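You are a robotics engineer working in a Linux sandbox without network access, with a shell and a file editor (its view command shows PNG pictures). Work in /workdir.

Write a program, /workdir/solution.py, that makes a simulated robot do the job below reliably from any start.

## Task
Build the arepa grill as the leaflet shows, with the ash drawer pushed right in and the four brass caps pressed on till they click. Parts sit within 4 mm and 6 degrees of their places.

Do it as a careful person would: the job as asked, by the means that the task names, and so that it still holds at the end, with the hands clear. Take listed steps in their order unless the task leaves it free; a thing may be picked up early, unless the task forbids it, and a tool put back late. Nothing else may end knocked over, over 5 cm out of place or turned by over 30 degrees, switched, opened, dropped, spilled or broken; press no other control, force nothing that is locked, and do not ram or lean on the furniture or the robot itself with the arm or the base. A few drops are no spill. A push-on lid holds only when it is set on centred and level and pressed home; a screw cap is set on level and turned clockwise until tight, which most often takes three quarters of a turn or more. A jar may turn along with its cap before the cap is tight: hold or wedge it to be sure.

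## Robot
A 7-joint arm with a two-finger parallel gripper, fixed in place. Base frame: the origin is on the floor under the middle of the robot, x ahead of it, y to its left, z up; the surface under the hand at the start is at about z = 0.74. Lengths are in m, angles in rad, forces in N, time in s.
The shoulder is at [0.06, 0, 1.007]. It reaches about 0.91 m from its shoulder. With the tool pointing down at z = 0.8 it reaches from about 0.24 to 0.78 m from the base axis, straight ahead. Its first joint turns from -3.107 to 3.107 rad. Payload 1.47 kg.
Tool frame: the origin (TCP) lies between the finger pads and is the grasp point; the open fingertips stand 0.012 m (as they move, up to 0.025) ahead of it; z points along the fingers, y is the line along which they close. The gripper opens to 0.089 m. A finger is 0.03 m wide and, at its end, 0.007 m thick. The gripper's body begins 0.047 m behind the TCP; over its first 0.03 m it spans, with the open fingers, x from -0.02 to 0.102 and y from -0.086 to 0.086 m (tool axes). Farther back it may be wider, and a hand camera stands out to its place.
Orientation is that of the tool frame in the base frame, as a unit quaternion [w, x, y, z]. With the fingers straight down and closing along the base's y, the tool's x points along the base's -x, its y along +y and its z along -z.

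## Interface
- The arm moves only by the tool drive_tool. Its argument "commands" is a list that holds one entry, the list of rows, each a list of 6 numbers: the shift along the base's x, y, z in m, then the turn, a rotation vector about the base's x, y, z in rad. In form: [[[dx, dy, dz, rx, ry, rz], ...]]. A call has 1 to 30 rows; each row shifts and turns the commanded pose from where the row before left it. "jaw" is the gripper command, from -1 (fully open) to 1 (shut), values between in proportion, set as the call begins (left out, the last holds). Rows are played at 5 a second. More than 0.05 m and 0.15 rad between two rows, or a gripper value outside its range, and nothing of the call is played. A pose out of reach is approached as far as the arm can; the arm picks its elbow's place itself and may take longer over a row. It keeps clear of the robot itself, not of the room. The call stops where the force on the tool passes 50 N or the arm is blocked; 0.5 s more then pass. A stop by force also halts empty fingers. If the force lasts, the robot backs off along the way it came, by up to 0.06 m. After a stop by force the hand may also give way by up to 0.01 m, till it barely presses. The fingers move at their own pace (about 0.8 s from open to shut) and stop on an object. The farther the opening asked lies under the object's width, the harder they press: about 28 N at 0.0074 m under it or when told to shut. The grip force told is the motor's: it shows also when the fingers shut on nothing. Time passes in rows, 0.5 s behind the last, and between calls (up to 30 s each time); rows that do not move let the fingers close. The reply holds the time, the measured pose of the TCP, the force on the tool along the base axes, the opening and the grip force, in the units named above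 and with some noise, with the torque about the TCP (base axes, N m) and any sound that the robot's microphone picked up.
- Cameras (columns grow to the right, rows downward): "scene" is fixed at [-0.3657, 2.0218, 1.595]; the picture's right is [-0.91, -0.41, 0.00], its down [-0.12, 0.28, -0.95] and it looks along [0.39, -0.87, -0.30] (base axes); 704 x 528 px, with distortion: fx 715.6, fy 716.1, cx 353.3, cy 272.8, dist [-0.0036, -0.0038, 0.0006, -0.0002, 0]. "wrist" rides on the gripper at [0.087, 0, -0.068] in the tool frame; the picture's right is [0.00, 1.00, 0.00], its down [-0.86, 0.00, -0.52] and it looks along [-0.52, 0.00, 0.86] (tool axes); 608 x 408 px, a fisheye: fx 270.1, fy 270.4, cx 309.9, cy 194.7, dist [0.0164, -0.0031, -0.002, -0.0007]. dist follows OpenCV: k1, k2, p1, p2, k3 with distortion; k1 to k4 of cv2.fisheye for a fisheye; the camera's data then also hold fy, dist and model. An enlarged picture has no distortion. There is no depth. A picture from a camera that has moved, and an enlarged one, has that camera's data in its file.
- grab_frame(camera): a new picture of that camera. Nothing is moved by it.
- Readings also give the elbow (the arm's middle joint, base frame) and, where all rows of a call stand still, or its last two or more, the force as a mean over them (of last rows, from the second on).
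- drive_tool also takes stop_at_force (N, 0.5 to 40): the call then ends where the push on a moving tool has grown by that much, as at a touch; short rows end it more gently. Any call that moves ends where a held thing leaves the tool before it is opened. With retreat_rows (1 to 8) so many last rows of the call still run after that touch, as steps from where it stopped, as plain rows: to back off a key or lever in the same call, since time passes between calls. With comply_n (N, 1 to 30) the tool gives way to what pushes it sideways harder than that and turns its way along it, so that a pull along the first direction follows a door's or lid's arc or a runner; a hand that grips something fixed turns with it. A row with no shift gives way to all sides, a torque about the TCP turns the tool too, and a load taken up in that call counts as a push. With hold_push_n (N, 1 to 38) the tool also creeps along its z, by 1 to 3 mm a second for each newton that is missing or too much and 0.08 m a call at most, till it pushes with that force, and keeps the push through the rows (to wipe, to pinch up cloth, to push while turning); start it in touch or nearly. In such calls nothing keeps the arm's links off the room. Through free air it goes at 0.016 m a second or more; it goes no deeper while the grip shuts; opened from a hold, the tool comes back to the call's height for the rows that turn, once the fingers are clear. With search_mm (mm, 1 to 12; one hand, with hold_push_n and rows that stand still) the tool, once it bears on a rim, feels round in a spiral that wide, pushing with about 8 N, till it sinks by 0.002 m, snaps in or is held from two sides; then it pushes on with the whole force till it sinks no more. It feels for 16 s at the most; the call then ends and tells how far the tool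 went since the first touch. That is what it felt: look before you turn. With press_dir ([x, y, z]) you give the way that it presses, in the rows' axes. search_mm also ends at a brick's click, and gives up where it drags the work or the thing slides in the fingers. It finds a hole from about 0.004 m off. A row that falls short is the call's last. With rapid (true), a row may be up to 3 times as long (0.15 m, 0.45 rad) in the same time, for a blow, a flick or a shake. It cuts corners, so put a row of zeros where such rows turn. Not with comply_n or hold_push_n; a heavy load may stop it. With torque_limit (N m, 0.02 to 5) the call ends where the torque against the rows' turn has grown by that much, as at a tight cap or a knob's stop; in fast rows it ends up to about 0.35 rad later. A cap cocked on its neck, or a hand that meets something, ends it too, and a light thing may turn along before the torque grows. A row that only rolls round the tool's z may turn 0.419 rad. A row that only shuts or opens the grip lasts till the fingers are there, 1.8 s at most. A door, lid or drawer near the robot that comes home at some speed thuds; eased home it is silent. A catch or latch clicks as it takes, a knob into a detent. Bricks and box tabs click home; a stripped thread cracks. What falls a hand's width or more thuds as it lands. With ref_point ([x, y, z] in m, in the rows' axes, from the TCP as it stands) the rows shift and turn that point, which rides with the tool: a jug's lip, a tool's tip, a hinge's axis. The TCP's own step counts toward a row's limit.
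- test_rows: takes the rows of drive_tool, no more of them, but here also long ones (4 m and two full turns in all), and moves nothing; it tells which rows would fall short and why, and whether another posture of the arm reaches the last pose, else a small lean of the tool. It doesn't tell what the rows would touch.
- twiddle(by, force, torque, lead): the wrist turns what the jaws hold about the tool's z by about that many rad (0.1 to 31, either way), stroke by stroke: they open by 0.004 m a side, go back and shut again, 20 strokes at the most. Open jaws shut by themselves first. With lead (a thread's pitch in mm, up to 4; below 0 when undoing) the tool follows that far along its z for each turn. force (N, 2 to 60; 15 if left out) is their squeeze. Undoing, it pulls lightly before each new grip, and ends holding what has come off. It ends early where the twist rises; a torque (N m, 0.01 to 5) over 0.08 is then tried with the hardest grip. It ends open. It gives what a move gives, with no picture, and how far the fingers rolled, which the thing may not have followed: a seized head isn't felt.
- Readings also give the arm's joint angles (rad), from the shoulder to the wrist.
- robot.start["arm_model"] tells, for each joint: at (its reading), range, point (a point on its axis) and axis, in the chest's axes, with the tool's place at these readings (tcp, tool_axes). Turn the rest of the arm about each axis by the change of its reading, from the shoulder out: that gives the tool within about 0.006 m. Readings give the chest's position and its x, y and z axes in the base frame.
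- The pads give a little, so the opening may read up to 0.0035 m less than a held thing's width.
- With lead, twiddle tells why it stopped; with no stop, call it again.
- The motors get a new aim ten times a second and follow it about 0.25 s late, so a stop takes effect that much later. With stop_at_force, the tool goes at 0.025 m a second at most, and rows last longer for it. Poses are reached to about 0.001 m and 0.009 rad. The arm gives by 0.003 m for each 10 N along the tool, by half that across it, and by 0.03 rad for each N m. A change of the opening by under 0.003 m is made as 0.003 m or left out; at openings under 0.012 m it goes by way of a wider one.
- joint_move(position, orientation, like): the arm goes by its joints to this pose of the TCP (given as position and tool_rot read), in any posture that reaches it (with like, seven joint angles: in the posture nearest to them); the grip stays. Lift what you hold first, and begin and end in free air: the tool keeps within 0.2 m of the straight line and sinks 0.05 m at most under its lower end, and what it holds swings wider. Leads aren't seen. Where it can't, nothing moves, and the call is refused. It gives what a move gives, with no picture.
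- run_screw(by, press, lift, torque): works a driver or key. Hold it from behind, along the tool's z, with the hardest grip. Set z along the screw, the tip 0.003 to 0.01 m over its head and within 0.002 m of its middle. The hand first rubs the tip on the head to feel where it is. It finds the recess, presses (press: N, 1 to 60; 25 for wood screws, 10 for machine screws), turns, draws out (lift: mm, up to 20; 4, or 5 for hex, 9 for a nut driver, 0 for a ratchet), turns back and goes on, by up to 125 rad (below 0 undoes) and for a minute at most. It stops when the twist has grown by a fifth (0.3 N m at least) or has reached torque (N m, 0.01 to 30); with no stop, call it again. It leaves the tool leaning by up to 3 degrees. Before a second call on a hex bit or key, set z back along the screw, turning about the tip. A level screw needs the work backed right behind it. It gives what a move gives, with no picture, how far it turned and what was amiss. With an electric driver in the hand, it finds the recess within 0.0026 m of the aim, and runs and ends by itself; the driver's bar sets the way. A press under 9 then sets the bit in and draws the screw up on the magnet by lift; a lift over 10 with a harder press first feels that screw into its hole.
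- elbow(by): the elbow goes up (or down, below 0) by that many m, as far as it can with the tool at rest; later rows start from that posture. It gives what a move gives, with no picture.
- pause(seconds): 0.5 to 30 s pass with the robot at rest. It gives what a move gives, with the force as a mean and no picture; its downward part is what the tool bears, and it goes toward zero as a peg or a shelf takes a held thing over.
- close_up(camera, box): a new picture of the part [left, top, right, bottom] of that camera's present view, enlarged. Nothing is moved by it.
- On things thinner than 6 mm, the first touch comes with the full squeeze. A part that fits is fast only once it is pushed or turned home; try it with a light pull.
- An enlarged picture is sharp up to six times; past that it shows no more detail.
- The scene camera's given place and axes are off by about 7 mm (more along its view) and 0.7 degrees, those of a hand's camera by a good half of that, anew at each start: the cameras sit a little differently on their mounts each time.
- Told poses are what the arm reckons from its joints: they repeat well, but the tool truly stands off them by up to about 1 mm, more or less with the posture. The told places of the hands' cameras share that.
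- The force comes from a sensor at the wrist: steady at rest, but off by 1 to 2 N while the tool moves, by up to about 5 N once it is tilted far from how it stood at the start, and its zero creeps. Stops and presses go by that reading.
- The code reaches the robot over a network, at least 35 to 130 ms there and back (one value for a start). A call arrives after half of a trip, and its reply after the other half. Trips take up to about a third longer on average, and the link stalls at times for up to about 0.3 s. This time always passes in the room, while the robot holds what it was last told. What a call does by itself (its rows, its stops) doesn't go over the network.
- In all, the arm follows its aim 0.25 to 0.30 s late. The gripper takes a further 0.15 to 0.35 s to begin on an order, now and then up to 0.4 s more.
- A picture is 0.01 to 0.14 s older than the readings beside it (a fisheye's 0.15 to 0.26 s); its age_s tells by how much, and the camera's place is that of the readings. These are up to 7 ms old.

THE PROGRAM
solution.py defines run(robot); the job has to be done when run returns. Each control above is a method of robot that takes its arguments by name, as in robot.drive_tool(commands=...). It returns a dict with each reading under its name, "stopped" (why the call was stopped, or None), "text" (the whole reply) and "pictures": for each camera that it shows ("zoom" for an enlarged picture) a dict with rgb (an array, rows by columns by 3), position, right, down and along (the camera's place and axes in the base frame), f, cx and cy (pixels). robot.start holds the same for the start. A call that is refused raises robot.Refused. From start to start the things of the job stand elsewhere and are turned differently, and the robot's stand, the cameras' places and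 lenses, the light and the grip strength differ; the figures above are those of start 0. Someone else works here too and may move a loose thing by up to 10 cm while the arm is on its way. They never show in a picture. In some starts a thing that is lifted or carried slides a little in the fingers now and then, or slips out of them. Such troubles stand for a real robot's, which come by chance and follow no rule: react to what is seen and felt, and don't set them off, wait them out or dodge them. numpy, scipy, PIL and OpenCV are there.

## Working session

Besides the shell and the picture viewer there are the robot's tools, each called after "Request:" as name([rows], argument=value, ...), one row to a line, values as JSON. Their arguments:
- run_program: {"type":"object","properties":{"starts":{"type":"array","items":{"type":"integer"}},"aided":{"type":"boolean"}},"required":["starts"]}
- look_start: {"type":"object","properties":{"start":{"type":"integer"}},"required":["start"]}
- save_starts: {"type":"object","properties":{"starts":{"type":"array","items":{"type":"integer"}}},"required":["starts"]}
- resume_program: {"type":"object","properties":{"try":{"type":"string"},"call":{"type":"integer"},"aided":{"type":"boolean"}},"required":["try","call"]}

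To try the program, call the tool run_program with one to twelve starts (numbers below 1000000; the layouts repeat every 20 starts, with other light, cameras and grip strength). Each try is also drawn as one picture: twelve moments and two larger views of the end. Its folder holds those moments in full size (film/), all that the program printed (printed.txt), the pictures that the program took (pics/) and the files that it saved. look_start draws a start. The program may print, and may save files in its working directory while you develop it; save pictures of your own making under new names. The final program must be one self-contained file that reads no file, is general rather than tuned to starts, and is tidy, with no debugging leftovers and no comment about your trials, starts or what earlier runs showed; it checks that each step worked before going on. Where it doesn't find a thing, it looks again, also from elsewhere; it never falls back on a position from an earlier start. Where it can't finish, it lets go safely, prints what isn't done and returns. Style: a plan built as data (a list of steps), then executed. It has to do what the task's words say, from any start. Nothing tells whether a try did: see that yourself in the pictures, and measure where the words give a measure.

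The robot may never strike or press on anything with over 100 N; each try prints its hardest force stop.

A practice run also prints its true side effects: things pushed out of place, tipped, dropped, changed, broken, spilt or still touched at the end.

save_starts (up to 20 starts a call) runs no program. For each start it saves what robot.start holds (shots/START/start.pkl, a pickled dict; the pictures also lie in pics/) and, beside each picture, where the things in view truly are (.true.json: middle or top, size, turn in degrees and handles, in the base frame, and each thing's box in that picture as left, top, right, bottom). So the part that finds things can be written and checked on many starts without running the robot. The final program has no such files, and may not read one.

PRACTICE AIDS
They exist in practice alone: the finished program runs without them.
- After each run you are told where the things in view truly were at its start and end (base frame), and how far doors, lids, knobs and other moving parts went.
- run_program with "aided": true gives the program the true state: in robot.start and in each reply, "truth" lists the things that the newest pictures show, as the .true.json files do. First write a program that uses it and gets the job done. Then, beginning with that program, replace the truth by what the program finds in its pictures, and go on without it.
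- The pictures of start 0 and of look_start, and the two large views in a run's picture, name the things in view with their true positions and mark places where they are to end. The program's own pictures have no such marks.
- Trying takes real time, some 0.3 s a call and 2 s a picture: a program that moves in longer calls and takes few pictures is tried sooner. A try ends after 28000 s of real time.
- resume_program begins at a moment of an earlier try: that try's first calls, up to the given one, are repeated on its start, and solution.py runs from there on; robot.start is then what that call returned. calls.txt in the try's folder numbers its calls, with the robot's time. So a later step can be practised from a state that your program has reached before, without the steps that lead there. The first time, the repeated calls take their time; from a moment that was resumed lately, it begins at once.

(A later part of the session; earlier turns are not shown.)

View /workdir/pics/m.png

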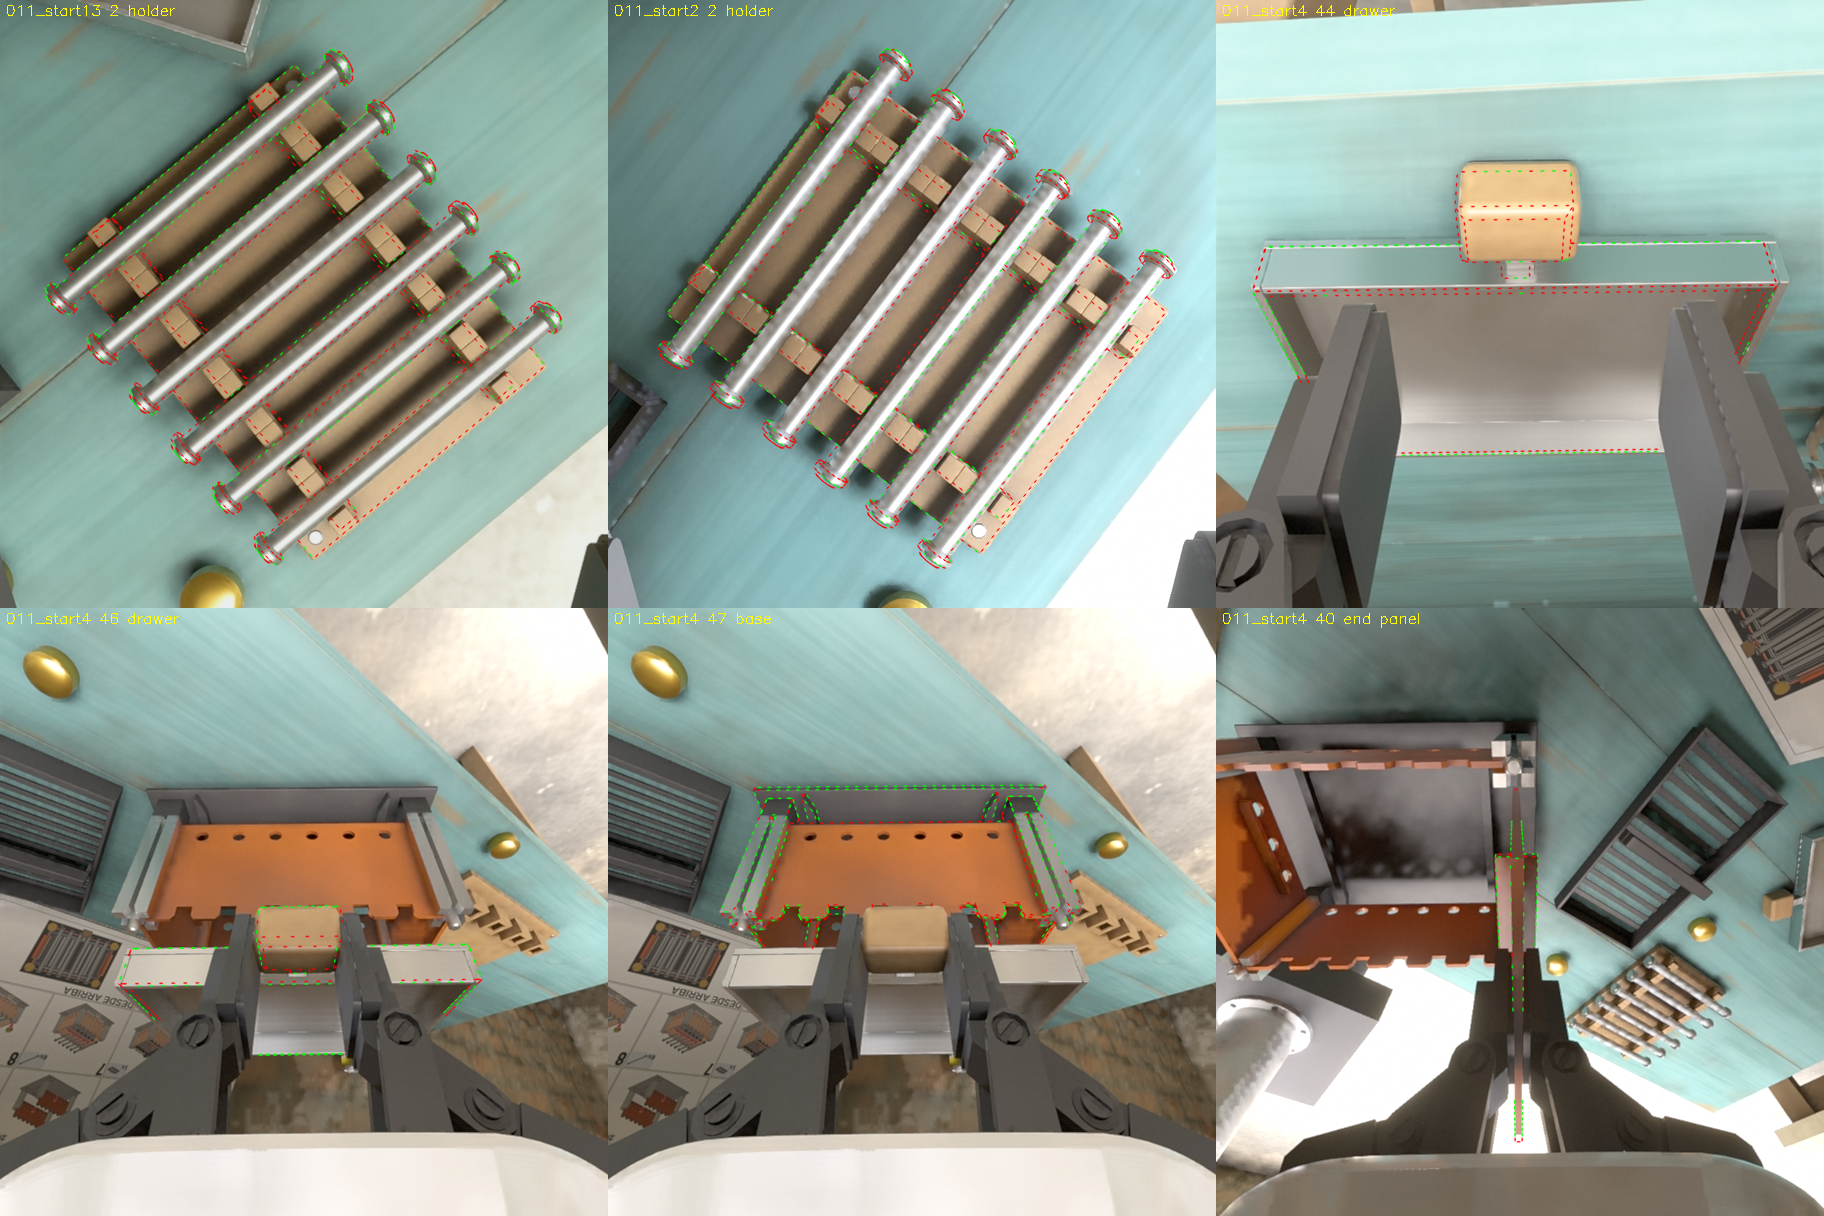

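```bash
cd /workdir && cat mk.sh && wc -l src/* dev/* && cat src/10_geom.py src/20_models.py
```

```text
#!/bin/sh
# ./mk.sh -> dev build with logging; ./mk.sh final -> clean build
cd /workdir; if [ "$1" = final ]; then cat src/*.py > solution.py; else cat src/*.py dev/spy.py $1 > solution.py; fi; python -m py_compile solution.py
   179 src/10_geom.py
   118 src/20_models.py
   199 src/30_vision.py
   151 src/35_bench.py
   154 src/40_arm.py
   264 src/45_scene.py
   354 src/50_job.py
    37 dev/e1.py
    38 dev/e2.py
    39 dev/e3.py
    11 dev/e4.py
    40 dev/e5.py
    44 dev/e6.py
    22 dev/e7.py
     1 dev/err6.npy
    25 dev/h1.py
     9 dev/h2.py
    19 dev/m1.py
    18 dev/m2.py
    42 dev/m3.py
    29 dev/m4.py
    37 dev/mini.py
    69 dev/spy.py
    25 dev/t1.py
    25 dev/t2.py
    23 dev/t3.py
    25 dev/t4.py
    65 dev/tools.py
    15 dev/v.py
  2077 total
"""Builds the arepa grill.

The hand camera surveys the bench, and solid models of the kit's parts are fitted to the edges in
its pictures. The steps of the leaflet are listed in PLAN; each is carried out, checked by sight or
by feel, and tried again where the check fails. Poses are 4 x 4 matrices, lengths are in metres,
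except in the parts' models, which are written in millimetres.
"""
import itertools
from collections import namedtuple
from functools import lru_cache

import cv2
import numpy as np
from scipy import ndimage, sparse
from scipy.sparse import csgraph
from scipy.spatial import ConvexHull
from scipy.spatial.transform import Rotation

MM = 0.001
DEG = np.pi / 180


# ---------------------------------------------------------------------------------------- poses

def shift(x=0.0, y=0.0, z=0.0):
    pose = np.eye(4)
    pose[:3, 3] = x, y, z
    return pose


def turn(x=0.0, y=0.0, z=0.0):
    pose = np.eye(4)
    pose[:3, :3] = cv2.Rodrigues(np.array([x, y, z], float))[0]
    return pose


def twist(six):
    return shift(*six[:3]) @ turn(*six[3:6])


def flat(x, y, z, yaw):
    return shift(x, y, z) @ turn(z=yaw)


def inv(pose):
    return np.linalg.inv(pose)


def apply(pose, points):
    return np.asarray(points, float) @ pose[:3, :3].T + pose[:3, 3]


def wrap(angle, period=2 * np.pi):
    return (angle + period / 2) % period - period / 2


def yaw_of(pose):
    return np.arctan2(pose[1, 0], pose[0, 0])


def tilt_of(pose):
    return np.arccos(np.clip(pose[2, 2], -1, 1))


def unit(vectors):
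    return vectors / np.maximum(np.linalg.norm(vectors, axis=-1, keepdims=True), 1e-12)


def step_between(start, end):
    """The shift and the turn, along the base's axes, that lead from one pose to another."""
    spin = Rotation.from_matrix(end[:3, :3] @ start[:3, :3].T).as_rotvec()
    return np.r_[end[:3, 3] - start[:3, 3], spin]


def stepped(pose, step):
    moved = turn(*step[3:]) @ pose
    moved[:3, 3] = pose[:3, 3] + step[:3]
    return moved


def apart(one, other):
    """The distance and the angle between two poses."""
    step = step_between(one, other)
    return np.linalg.norm(step[:3]), np.linalg.norm(step[3:])


# --------------------------------------------------------------------------------------- solids

def box(x, y, z):
    """The corners of a box; each side is a (from, to) pair or a half width."""
    spans = [(-side, side) if np.isscalar(side) else side for side in (x, y, z)]
    return np.array(list(itertools.product(*spans)), float)


def lathe(*rings, sides=24):
    """The corners of a solid that is round about z; each ring is (radius, height)."""
    angles = np.arange(sides) * 2 * np.pi / sides
    return np.array([(r * np.cos(a), r * np.sin(a), z) for r, z in rings for a in angles])


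def mirrored(solids, axes):
    for axis in axes:
        solids = solids + [s * np.where(np.arange(3) == "xyz".index(axis), -1, 1) for s in solids]
    return solids


class Shape:
    """A union of convex solids, each given by its corners in millimetres."""

    def __init__(self, solids):
        self.solids = [solid * MM for solid in solids]
        self.corners = np.vstack(self.solids)
        planes, edges, sides, self.first_plane = [], [], [], []
        first_corner = 0
        for solid in self.solids:
            hull = ConvexHull(solid)
            same = np.abs(hull.equations[:, None] - hull.equations[None]).max(axis=2) < 1e-6
            kept, face = np.unique(same.argmax(axis=1), return_inverse=True)
            for i, k in itertools.product(range(len(face)), range(3)):
                j = hull.neighbors[i, k]
                if i < j and face[i] != face[j]:
                    edges.append(first_corner + np.delete(hull.simplices[i], k))
                    sides.append((len(planes) + face[i], len(planes) + face[j]))
            self.first_plane.append(len(planes))
            planes.extend(hull.equations[kept])
            first_corner += len(solid)
        self.planes, self.edges, self.sides = np.array(planes), np.array(edges), np.array(sides)
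        self.middle = (self.corners.min(axis=0) + self.corners.max(axis=0)) / 2
        self.radius = np.linalg.norm(self.corners - self.middle, axis=1).max()

    def beside(self, points, margin):
        """Which points lie within a margin of the shape's bounding box."""
        return (np.abs(points - self.middle) < np.ptp(self.corners, axis=0) / 2 + margin).all(axis=1)

    def distance(self, points):
        """About how far each point lies outside the shape; below zero inside it."""
        heights = points @ self.planes[:, :3].T + self.planes[:, 3]
        return np.maximum.reduceat(heights, self.first_plane, axis=1).min(axis=1)

    def skin(self, spacing):
        """Points spread over the shape's surface."""
        points = []
        for solid in self.solids:
            for a, b, c in solid[ConvexHull(solid).simplices]:
                n = int(max(np.linalg.norm([b - a, c - b, a - c], axis=1)) / spacing) + 1
                points += [(i * a + j * b + (n - i - j) * c) / n for i in range(n + 1) for j in range(n + 1 - i)]
        points = np.array(points)
        return points[np.unique(np.floor(points / spacing), axis=0, return_index=True)[1]]

    def cast(self, eye, rays):
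        """How far each unit ray from the eye runs to the shape, and the normal that it meets."""
        depth, normal = np.full(len(rays), np.inf), np.zeros((len(rays), 3))
        near = np.flatnonzero(np.linalg.norm(np.cross(rays, self.middle - eye), axis=1) < self.radius)
        if len(near):
            slope = rays[near] @ self.planes[:, :3].T
            slope[np.abs(slope) < 1e-12] = 1e-12
            run = -(self.planes[:, :3] @ eye + self.planes[:, 3]) / slope
            inward = np.where(slope < 0, run, -np.inf)
            enter = np.maximum.reduceat(inward, self.first_plane, axis=1)
            leave = np.minimum.reduceat(np.where(slope > 0, run, np.inf), self.first_plane, axis=1)
            depth[near] = np.where((enter < leave) & (enter > 0), enter, np.inf).min(axis=1)
            normal[near] = self.planes[(inward == depth[near, None]).argmax(axis=1), :3]
        return depth, normal

    def edge_samples(self, eye, spacing):
        """Places along the outlines and creases that face the eye: edge numbers and fractions."""
        facing = (self.planes[:, :3] @ eye + self.planes[:, 3] > 0)[self.sides]
        crease = np.einsum("ij,ij->i", *self.planes[self.sides.T, :3]) < 0.9
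        chosen = np.flatnonzero((facing[:, 0] != facing[:, 1]) | (facing.all(axis=1) & crease))
        ends = self.corners[self.edges[chosen]]
        counts = np.round(np.linalg.norm(ends[:, 1] - ends[:, 0], axis=1) / spacing + 0.25).astype(int)
        fractions = [(np.arange(n) + 0.5) / max(n, 1) for n in counts]
        return np.repeat(chosen, counts), np.concatenate(fractions)



def joined(things):
    """One shape made of several (shape, pose) pairs."""
    return Shape([apply(pose, solid) / MM for shape, pose in things for solid in shape.solids])

# ------------------------------------------------------------------- the kit, in millimetres

SOCKET_X, SOCKET_Y, SOCKET_TOP, PLATE_TOP, STOP_Y = 105, 70, 34, 12, 65.5
TENON, POST_TOP, PEG_TOP = 20, 115, 123
PANEL_TOP, NOTCH_FLOOR, LEDGE_TOP = 94, 84, 28
NOTCHES = [30 * k - 75 for k in range(6)]
KNOB_Y, DRAWER_FRONT, DRAWER_BACK, DRAWER_RIM = -68, -44, 79, 16
GRATE_TOP = 44


def base_solids():
    wall = np.vstack([box(11, (7, 11), (PLATE_TOP, 32.5)), box(11, (8.4, 11), (32.5, SOCKET_TOP))])
    socket = [apply(flat(SOCKET_X, SOCKET_Y, 0, k * 90 * DEG), wall) for k in range(4)]
    rail = np.vstack([box((75.8, 83), (-70, 62), (PLATE_TOP, 20)), box((82, 83), (-87, -70), (PLATE_TOP, 20))])
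    stop = box(60, (STOP_Y - 2.5, STOP_Y + 2.5), (PLATE_TOP, 22))
    return [box(124.8, 89.7, (8, PLATE_TOP)), stop, *mirrored([rail], "x"), *mirrored(socket, "xy")]


def post_solids():
    rib = np.vstack([box((2, 11), (2, 11), (TENON, 110)), box((4.2, 11), (4.2, 11), (110, POST_TOP))])
    peg = lathe((4, POST_TOP), (4, PEG_TOP - 1), (3, PEG_TOP), sides=16)
    return [*mirrored([rib], "xy"), box(4, 4, (TENON, POST_TOP)), box(6.7, 6.7, (0, TENON)), peg]


def sheet_solid(half_length, top):
    return np.vstack([box(half_length - 3, 1.5, (0, 3)), box(half_length, 1.5, (3, top))])


def side_solids():
    feet = np.r_[-99.5, np.add.outer(NOTCHES, [-5.5, 5.5]).ravel(), 99.5].reshape(-1, 2)
    tops = np.r_[-99.5, np.add.outer(NOTCHES, [-7.2, 7.2]).ravel(), 99.5].reshape(-1, 2)
    teeth = [np.vstack([box(tuple(foot), 1.5, (NOTCH_FLOOR, 91.5)), box(tuple(top), 1.5, (91.5, PANEL_TOP))])
             for foot, top in zip(feet, tops)]
    return [sheet_solid(99.5, NOTCH_FLOOR), *teeth]


def drawer_solids():
    rim = (0, DRAWER_RIM)
    walls = [box(74.8, (DRAWER_FRONT, DRAWER_FRONT + 2.6), rim), box(74.8, (DRAWER_BACK - 2.6, DRAWER_BACK), rim),
             *mirrored([box((72.2, 74.8), (DRAWER_FRONT, DRAWER_BACK), rim)], "x")]
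    knob = np.vstack([box(14.7, (-78.5, -56.5), (3, 15)), box(12.5, (-76.3, -58.7), (1, 17.5))])
    return [*walls, box(74.8, (DRAWER_FRONT, DRAWER_BACK), (0, 2.5)), knob, box(4, (-57, DRAWER_FRONT), (6, 12.5))]


def grate_solids():
    frame = [*mirrored([box((98.6, 101.5), 56, (0, 20.5))], "x"), *mirrored([box(101.5, (53, 56), (0, 20.5))], "y")]
    handle = [box(5.7, 52.6, (37.5, 43)), *mirrored([box(5.7, (50, 52.6), (0, 40))], "y")]
    return [*frame, *handle, *(box((14 * k - 3.1, 14 * k + 3.1), 56, (0, 2.5)) for k in range(-6, 7))]


def bar_solids():
    solids = [lathe((4.9, -80), (4.9, 80), sides=20), *mirrored([lathe((7.5, 75), (7.5, 78), sides=16)], "z")]
    return [solid[:, [0, 2, 1]] for solid in solids]


def cap_solids():
    dome = [(19.33 * np.sin(a), 19.33 * np.cos(a) - 1.33) for a in np.linspace(46.4, 6, 4) * DEG]
    return [lathe((14, 0), *dome, sides=20)]


SHAPES = {
    "base": Shape(base_solids()),
    "post": Shape(post_solids()),
    "side panel": Shape(side_solids()),
    "end panel": Shape([sheet_solid(64.5, PANEL_TOP), box(40, 9.5, (24.5, LEDGE_TOP))]),
    "drawer": Shape(drawer_solids()),
    "grate": Shape(grate_solids()),
    "bar": Shape(bar_solids()),
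    "cap": Shape(cap_solids()),
    "rack": Shape([box(154, 115, (0, 10))]),
    "holder": Shape([box(87, 67, (0, 10)), *mirrored([box(83, (38.5, 48.5), (10, 20))], "y")]),
}


def part_pose(x, y, z, yaw=0):
    return flat(x * MM, y * MM, z * MM, yaw * DEG)


# Where the parts stand in the rack and lie in the bar holder when the kit is unpacked.
PACKED = {
    "rack": [*(("post", part_pose(-124, y, 12)) for y in (-81, -27, 27, 81)),
             *(("end panel", part_pose(x, 6, 10, 90)) for x in (-26, 24)),
             *(("side panel", part_pose(x, 6, 10, 90)) for x in (80, 130))],
    "holder": [("bar", part_pose(27.5 * (k - 2.5), 0, 24.5)) for k in range(6)],
}

FINGER_REACH = ([0, 8, 31, 45, 67, 89], [24.5, 25, 25, 23.5, 19.5, 12])


def fingertip(opening):
    """How far the fingertips stand ahead of the TCP."""
    return np.interp(opening / MM, *FINGER_REACH) * MM


@lru_cache(maxsize=None)
def finger_shape(opening):
    """The fingers and the front of the gripper's body, in the tool's axes."""
    inner, tip = opening / MM / 2 - 0.3, fingertip(opening) / MM + 0.5
    pad = box(15.5, (inner, inner + 7.6), (tip - 42, tip))
    back = box(9.5, (inner + 6, inner + 14), (tip - 50, tip - 13))
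    links = np.vstack([box(16, (inner + 4, inner + 19), (tip - 54, tip - 42)), box(17, (10, 54 + 0.7 * inner), (-55, -44))])
    return Shape(mirrored([pad, back, links], "y") + [box(21, 55, (-77, -47))])


@lru_cache(maxsize=None)
def hand_points(opening):
    """Points on the surface of the hand, and how much room each one needs, in the tool's axes."""
    rear = Shape([np.vstack([box(21, 55, (-77, -47)), lathe((40, -135))]), lathe((46, -230), (40, -135)),
                  box((-58, -36), 17, (-122, -80)), box((72, 106), 15, (-94, -56))])
    points = np.vstack([finger_shape(opening).skin(4 * MM), rear.skin(8 * MM)])
    return points, np.interp(points[:, 2], [-45 * MM, -15 * MM], [5 * MM, 0])


@lru_cache(maxsize=None)
def packed_shape(name):
    """A thing's shape, with the parts that it holds when the kit is unpacked."""
    return joined([(SHAPES[name], np.eye(4)), *((SHAPES[part], pose) for part, pose in PACKED.get(name, ()))])
```

```bash
cd /workdir && cat src/30_vision.py src/35_bench.py
```

```text
# ------------------------------------------------------------------------------------- pictures

class View:
    """One picture, with its lens, its told place, and the (shape, pose) pairs of the hand in it."""

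    def __init__(self, picture, hand_shapes, mount_error):
        self.rgb = np.asarray(picture["rgb"])
        self.focal = np.array([picture["f"], picture.get("fy", picture["f"])])
        self.centre = np.array([picture["cx"], picture["cy"]])
        self.fisheye = np.array(picture["dist"]) if picture.get("model") == "fisheye" else None
        self.told = shift(*picture["position"])
        axes = np.column_stack([picture["right"], picture["down"], picture["along"]])
        self.told[:3, :3] = Rotation.from_matrix(axes).as_matrix()
        self.pose = self.told @ mount_error
        self.hand = hand_shapes
        smooth = cv2.GaussianBlur(self.rgb.astype(np.float32), (0, 0), 0.7)
        self.slopes = [cv2.Sobel(smooth, -1, *order, scale=1 / 8) for order in ((1, 0), (0, 1))]

    def lens(self, points):
        """The pixels of points that are given in the camera's axes."""
        if self.fisheye is None:
            return points[..., :2] / np.maximum(points[..., 2:], 1e-4) * self.focal + self.centre
        across = np.maximum(np.hypot(points[..., 0], points[..., 1]), 1e-12)
        angle = np.arctan2(across, points[..., 2])
        bent = angle * np.polyval(np.r_[self.fisheye[::-1], 1], np.minimum(angle, 1.4) ** 2)
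        return points[..., :2] * (bent / across)[..., None] * self.focal + self.centre

    def project(self, points):
        return self.lens(apply(inv(self.pose), points))

    def shows(self, pixels, margin=4):
        size = np.array(self.rgb.shape[1::-1])
        inside = ((pixels > margin) & (pixels < size - 1 - margin)).all(axis=-1)
        if self.fisheye is not None:
            inside &= np.linalg.norm(pixels - self.centre, axis=-1) < 0.47 * size[0]
        return inside

    def first_hits(self, rays, things):
        """Depth and normal where rays from the camera meet the hand or the (shape, pose) things."""
        depth, normal = np.full(len(rays), np.inf), np.zeros((len(rays), 3))
        for shape, pose in [*things, *self.hand]:
            far, facing = shape.cast(apply(inv(pose), self.pose[:3, 3]), rays @ pose[:3, :3])
            nearer = far < depth
            depth[nearer], normal[nearer] = far[nearer], facing[nearer] @ pose[:3, :3].T
        return depth, normal


def sample(image, pixels):
    """The image's values at an array of pixel places."""
    grid = pixels.reshape(len(pixels), -1, 2).astype(np.float32)
    values = cv2.remap(image, grid, None, cv2.INTER_LINEAR, borderMode=cv2.BORDER_REPLICATE)
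    return values.reshape(pixels.shape[:-1] + image.shape[2:])


class Trace:
    """The edges of a posed shape that a view should show, and the picture's edges beside them."""

    PITCH = 9

    def __init__(self, view, shape, pose, others):
        self.view = view
        eye = view.pose[:3, 3]
        pixel = np.linalg.norm(apply(pose, shape.middle) - eye) / view.focal[0]
        edge, fraction = shape.edge_samples(apply(inv(pose), eye), self.PITCH * pixel)
        ends = shape.corners[shape.edges[edge]]
        along = unit(ends[:, 1] - ends[:, 0]) @ pose[:3, :3].T
        local = ends[:, 0] + (ends[:, 1] - ends[:, 0]) * fraction[:, None]
        points = apply(pose, local)
        pixels = view.project(points)
        aside = np.cross(along, unit(points - eye))
        kept = np.flatnonzero(view.shows(pixels) & (np.linalg.norm(aside, axis=1) > 0.25))
        sight = points[kept] - eye
        distance = np.linalg.norm(sight, axis=1)
        (left, left_face), (right, right_face) = (
            view.first_hits(unit(sight + side * unit(aside[kept])), [(shape, pose), *others])
            for side in (-0.02 * MM, 0.02 * MM))
        unhidden = np.minimum(left, right) > distance - 0.5 * MM
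        stands_out = np.maximum(left, right) > distance + 0.7 * MM
        kept = kept[unhidden & (stands_out | ((left_face * right_face).sum(axis=1) < 0.9))]
        self.edge, self.fraction = edge[kept], fraction[kept]
        self.local, self.pixels = local[kept], pixels[kept]
        self.tangent = unit(view.project(points[kept] + 0.1 * MM * along[kept]) - self.pixels)
        self.normal = self.tangent[:, ::-1] * [1, -1]

    def offsets(self, camera_from_shape):
        """How far each sample moves across its edge, in pixels, with the shape posed otherwise."""
        return ((self.view.lens(apply(camera_from_shape, self.local)) - self.pixels) * self.normal).sum(axis=1)

    def scan(self, reach):
        """For each sample and each offset up to reach: how surely, and just where, an edge runs."""
        across = np.arange(-reach, reach + 1)
        grid = (self.pixels[:, None, None] + across[:, None, None] * self.normal[:, None, None]
                + np.linspace(-4.5, 4.5, 7)[:, None] * self.tangent[:, None, None])
        slope_x, slope_y = (sample(slope, grid) for slope in self.view.slopes)
        cos, sin = self.normal.T.astype(np.float32)[:, :, None, None, None]
        power = ((cos * slope_x + sin * slope_y).mean(axis=2) ** 2).sum(axis=2)
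        clutter = ((cos * slope_y - sin * slope_x) ** 2).mean(axis=2).sum(axis=2)
        clutter = ndimage.uniform_filter1d(clutter, 3, axis=1)
        size = np.sqrt(power)
        before, after = np.roll(size, 1, axis=1), np.roll(size, -1, axis=1)
        peak = (size > before) & (size >= after)
        peak[:, [0, -1]] = False
        sure = peak * power / (power + 2 * clutter + 0.3)
        sure *= size / (ndimage.maximum_filter1d(size, 7, axis=1) + 1e-6)
        place = across + peak * 0.5 * (after - before) / np.maximum(2 * size - before - after, 1e-6)
        return sure ** 2, place


Fit = namedtuple("Fit", "pose support samples")


def align(traces, placings, spread, search=True):
    """Finds the numbers that lay the traces on the pictures' edges.

    placings(numbers) gives each trace's shape in its camera's axes, and spread tells how far each
    number is expected to be off zero. Returns the numbers and, for each sample, how well an edge
    bears it out.
    """
    free = np.flatnonzero(spread)
    basis = np.diag(spread)[free]

    def offsets(scaled):
        return np.concatenate([t.offsets(p) for t, p in zip(traces, placings(scaled @ basis))])

    rates = np.column_stack([offsets(0.01 * row) / 0.01 for row in np.eye(len(free))])
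    swing = np.percentile(np.linalg.norm(rates, axis=1), 90)
    reach = int(np.clip(2.2 * swing + 4, 6, 70)) if search else 5
    sure, place = (np.vstack(part) for part in zip(*(t.scan(reach) for t in traces)))
    rows = np.arange(len(sure))
    best = np.zeros(len(free))
    if search:
        rng = np.random.default_rng(0)
        few = rows[::len(rows) // 500 + 1]
        seeds, width = best[None], 1.0
        while True:
            blur = max(1.0, width * swing / (9 if len(free) <= 3 else 5))
            bell = -np.arange(-3 * int(blur), 3 * int(blur) + 1) ** 2 / (2 * blur ** 2)
            field = np.exp(ndimage.grey_dilation(np.log(sure[few] + 1e-6), structure=bell[None]))
            field[:, [0, -1]] = 0
            tries = np.vstack([seeds, rng.choice(seeds, 2000) + width * rng.standard_normal((2000, len(free)))])
            columns = np.clip(np.rint(tries @ rates[few].T).astype(int) + reach, 0, 2 * reach)
            merit = field[np.arange(len(few)), columns].mean(axis=1) * np.exp(-0.01 * (tries ** 2).sum(axis=1))
            seeds = tries[np.argsort(-merit)[:20]]
            if width * swing < 1.5:
                break
            width *= 0.45
        best = seeds[0]
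    for blur in (1.5, 1.2, 1.0, 0.8, 0.7, 0.7):
        miss = place - offsets(best)[:, None]
        pull = sure * np.exp(-miss ** 2 / (2 * blur ** 2))
        nearest = pull.argmax(axis=1)
        weight = pull[rows, nearest]
        stiffness = (rates.T * weight) @ rates + np.eye(len(free))
        best = best + np.linalg.solve(stiffness, rates.T @ (weight * miss[rows, nearest]) - best)
    borne = (sure * (np.abs(place - offsets(best)[:, None]) < 1.5)).max(axis=1)
    return best @ basis, np.minimum(borne / 0.4, 1)


def fit(shape, pose, views, spread, others=(), pivot=None, search=True):
    """Moves a shape, from the given pose, onto its edges in the views.

    spread gives the expected shifts and turns along the axes of pivot, a frame within the shape.
    """
    pivot = np.eye(4) if pivot is None else pivot
    borne = np.zeros(0)
    for scale in (1.0, 0.25, 0.0) if search else (0.0,):
        traces = [t for t in (Trace(view, shape, pose, others) for view in views) if len(t.local)]
        if sum(len(t.local) for t in traces) < 8:
            return Fit(pose, 0.0, 0)

        def moved(numbers):
            return pose @ pivot @ twist(numbers) @ inv(pivot)

        numbers, borne = align(traces, lambda n: [inv(t.view.pose) @ moved(n) for t in traces],
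                               np.asarray(spread) * (scale or 0.25), search=scale > 0)
        pose = moved(numbers)
    return Fit(pose, borne.mean(), len(borne))



def fit_mount(views, shape, pose):
    """How the camera truly sits on the hand, from views of one flat-lying thing from several sides.

    Returns the mount's error, the thing's pose, and how well the poorest view bears them out.
    """
    error, spread = np.eye(4), np.r_[4 * MM, 4 * MM, 5 * MM, np.full(3, 0.4 * DEG), 3 * MM, 3 * MM, 0.7 * DEG]
    for scale in (1.0, 0.3, 0.3):
        for view in views:
            view.pose = view.told @ error
        traces = [Trace(view, shape, pose, ()) for view in views]

        def placings(numbers):
            return [inv(view.told @ error @ twist(numbers)) @ pose @ flat(*numbers[6:8], 0, numbers[8]) for view in views]

        numbers, borne = align(traces, placings, scale * spread)
        error, pose = error @ twist(numbers), pose @ flat(*numbers[6:8], 0, numbers[8])
    shares = np.split(borne, np.cumsum([len(trace.local) for trace in traces])[:-1])
    return error, pose, min(share.mean() for share in shares)

# ------------------------------------------------------------------------- the bench from above

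CELL = 2.5 * MM
GRID_X, GRID_Y = np.arange(0.15, 1.1, CELL), np.arange(-0.85, 0.85, CELL)
GRID = np.stack(np.meshgrid(GRID_X, GRID_Y, indexing="ij"), axis=-1)


def cell_of(points):
    cells = np.rint((np.asarray(points)[..., :2] - GRID[0, 0]) / CELL).astype(int)
    return np.clip(cells, 0, np.array(GRID.shape[:2]) - 1)


def values_at(grid, points):
    return grid[tuple(np.moveaxis(cell_of(points), -1, 0))]


def disc(radius):
    cells = int(round(radius / CELL))
    return (np.hypot(*np.mgrid[-cells:cells + 1, -cells:cells + 1]) <= cells + 0.3).astype(np.uint8)


def grown(mask, radius):
    return cv2.dilate(mask.astype(np.uint8), disc(radius)) > 0


def shrunk(mask, radius):
    return ~grown(~mask, radius)


def filled(size, cells):
    """A mask of the convex hull of some cells."""
    hull = cv2.convexHull(np.ascontiguousarray(cells[:, ::-1], np.int32))
    return cv2.fillConvexPoly(np.zeros(size, np.uint8), hull, 1) > 0


def footprint(shape, pose):
    return np.any([filled(GRID.shape[:2], cell_of(apply(pose, solid))) for solid in shape.solids], axis=0)


def hidden_by(view, things):
    """The pixels of a view that the (shape, pose) things cover."""
    mask = np.zeros(view.rgb.shape[:2], bool)
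    for shape, pose in things:
        for solid in shape.solids:
            points = np.vstack([solid] + [(solid + corner) / 2 for corner in solid[:16]])
            pixels = np.clip(view.project(apply(pose, points)), -2000, 2000)
            mask |= filled(mask.shape, np.rint(pixels[:, ::-1]))
    return mask


def distance_from(mask):
    """How far each cell lies from the mask; below zero within it."""
    if not mask.any():
        return np.ones(mask.shape)
    return CELL * (ndimage.distance_transform_edt(~mask) - ndimage.distance_transform_edt(mask))


def tint(colours, one, other):
    return np.log((colours[..., one] + 6) / (colours[..., other] + 6))


def top_view(view, height, hiders=()):
    """A view's colours on a level plane, and how near it was to each cell (zero where it didn't see)."""
    points = np.dstack([GRID, np.full(GRID.shape[:2], height)])
    pixels = view.project(points)
    hidden = ndimage.maximum_filter(hidden_by(view, [*view.hand, *hiders]), 9)
    seen = view.shows(pixels) & (sample(hidden.astype(np.float32), pixels) == 0)
    colours = sample(cv2.GaussianBlur(view.rgb.astype(np.float32), (0, 0), 0.8), pixels)
    return colours, seen / np.linalg.norm(points - view.pose[:3, 3], axis=2)


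def darkened(colours, painted):
    """Where it is much darker than the paint round about."""
    light, weight = np.log(colours[..., 1] + 6), painted
    for _ in range(3):
        total, count = (cv2.GaussianBlur(part.astype(np.float32), (0, 0), 24) for part in (light * weight, weight))
        usual = total / (count + 1e-6)
        weight = painted & (light > usual - 0.15)
    return cv2.GaussianBlur(light - usual, (0, 0), 1.5) < -0.33


class Bench:
    """What some views show of the bench: its painted top, and the things that lie on it."""

    PLANE = 12 * MM

    def __init__(self, views, height):
        self.views, self.height = views, height
        colours, nearness = map(np.array, zip(*(top_view(view, height + self.PLANE) for view in views)))
        nearest = nearness.argmax(axis=0)[None]
        self.colours = np.take_along_axis(colours, nearest[..., None], axis=0)[0]
        self.seen = nearness.max(axis=0) > 0
        near = nearness.max(axis=0) > np.percentile(nearness.max(axis=0)[self.seen], 50)
        self.paint = np.percentile(tint(self.colours, 0, 1)[near], 20)
        painted = (nearness > 0) & (tint(colours, 0, 1) < 0.42 * self.paint)
        bare = np.array([mask & ~darkened(image, mask) for image, mask in zip(colours, painted)])
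        self.covered = self.seen & ~np.take_along_axis(bare, nearest, axis=0)[0]

    def top_and_clutter(self, things):
        """The cells of the bench's top, and those where something other than the given things stands."""
        seen = bare = np.zeros_like(self.seen)
        for view in self.views:
            colours, nearness = top_view(view, self.height, things)
            seen, bare = seen | (nearness > 0), bare | (nearness > 0) & (tint(colours, 0, 1) < 0.4 * self.paint)
        patches, count = ndimage.label(shrunk(grown(bare, 5 * MM), 20 * MM))
        sizes = np.bincount(patches.ravel())
        top = grown(filled(bare.shape, np.argwhere((patches > 0) & (sizes[patches] > 0.05 * sizes[1:].max()))), 15 * MM)
        return top, grown(shrunk(seen & ~bare & shrunk(top, 10 * MM), 12 * MM), 12 * MM)

    def candidates(self, name, taken, count):
        """The likeliest poses of a large part that lies flat, going by its outline alone."""
        covered = (self.covered & ~taken).astype(np.float32)[::2, ::2]
        bare = (self.seen & ~self.covered).astype(np.float32)[::2, ::2]
        yaws, scores = np.arange(0, 360 if name == "drawer" else 180, 5) * DEG, []
        for yaw in yaws:
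            inside = np.any([filled((91, 91), np.rint(apply(turn(z=yaw), solid)[:, :2] / (2 * CELL)) + 45)
                             for solid in SHAPES[name].solids], axis=0)
            whole = ndimage.binary_closing(inside, iterations=2)
            rim = ndimage.binary_dilation(whole, iterations=4) & ~ndimage.binary_dilation(whole)
            border = whole & ~ndimage.binary_erosion(whole, iterations=4)
            inner = inside / inside.sum() + border / border.sum()
            scores.append(cv2.filter2D(covered, -1, inner / 2) + cv2.filter2D(bare, -1, rim / rim.sum()))
        scores = np.array(scores)
        peaks = np.argwhere((scores == ndimage.maximum_filter(scores, (7, 9, 9), mode="wrap")) & (scores > 1.15))
        peaks = peaks[np.argsort(-scores[tuple(peaks.T)])[:count]]
        return [(flat(*GRID[2 * i, 2 * j], self.height, yaws[k]), scores[k, i, j] / 2) for k, i, j in peaks]

    def find(self, name, shape, others=()):
        """The pose of a large part, or None; the others are (shape, pose) pairs known already."""
        taken = np.any([np.zeros_like(self.seen)] + [footprint(*other) for other in others], axis=0)
        best, best_merit = None, 0.3
        for start, outline in self.candidates(name, taken, 4):
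            views = sorted(self.views, key=lambda view: apart(view.pose, start)[0])[:2]
            for half_turn in (0, np.pi) if name in ("base", "rack") else (0,):
                found = fit(shape, start @ turn(z=half_turn), views, [7 * MM, 7 * MM, 0, 0, 0, 3 * DEG])
                if found.support * outline > best_merit:
                    best, best_merit = found.pose, found.support * outline
        return best

    def caps(self, others):
        """The poses of the brass caps that lie about clear of the other things, the surest first."""
        taken = grown(np.any([footprint(*other) for other in others], axis=0), 5 * MM)
        brass = (tint(self.colours, 1, 2) > 0.45) & (np.abs(tint(self.colours, 0, 1) - 0.1) < 0.4)
        inside = disc(12 * MM)
        ring = disc(27 * MM) - np.pad(disc(20 * MM), 3)
        score = (cv2.filter2D((brass & self.seen & ~taken).astype(np.float32), -1, inside / inside.sum())
                 - cv2.filter2D((self.covered & ~taken).astype(np.float32), -1, ring / ring.sum()))
        score = ndimage.gaussian_filter(score, 1)
        peaks = np.argwhere((score == ndimage.maximum_filter(score, 11)) & (score > 0.25))
        return [shift(*GRID[i, j], self.height) for i, j in peaks[np.argsort(-score[tuple(peaks.T)])]]
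```

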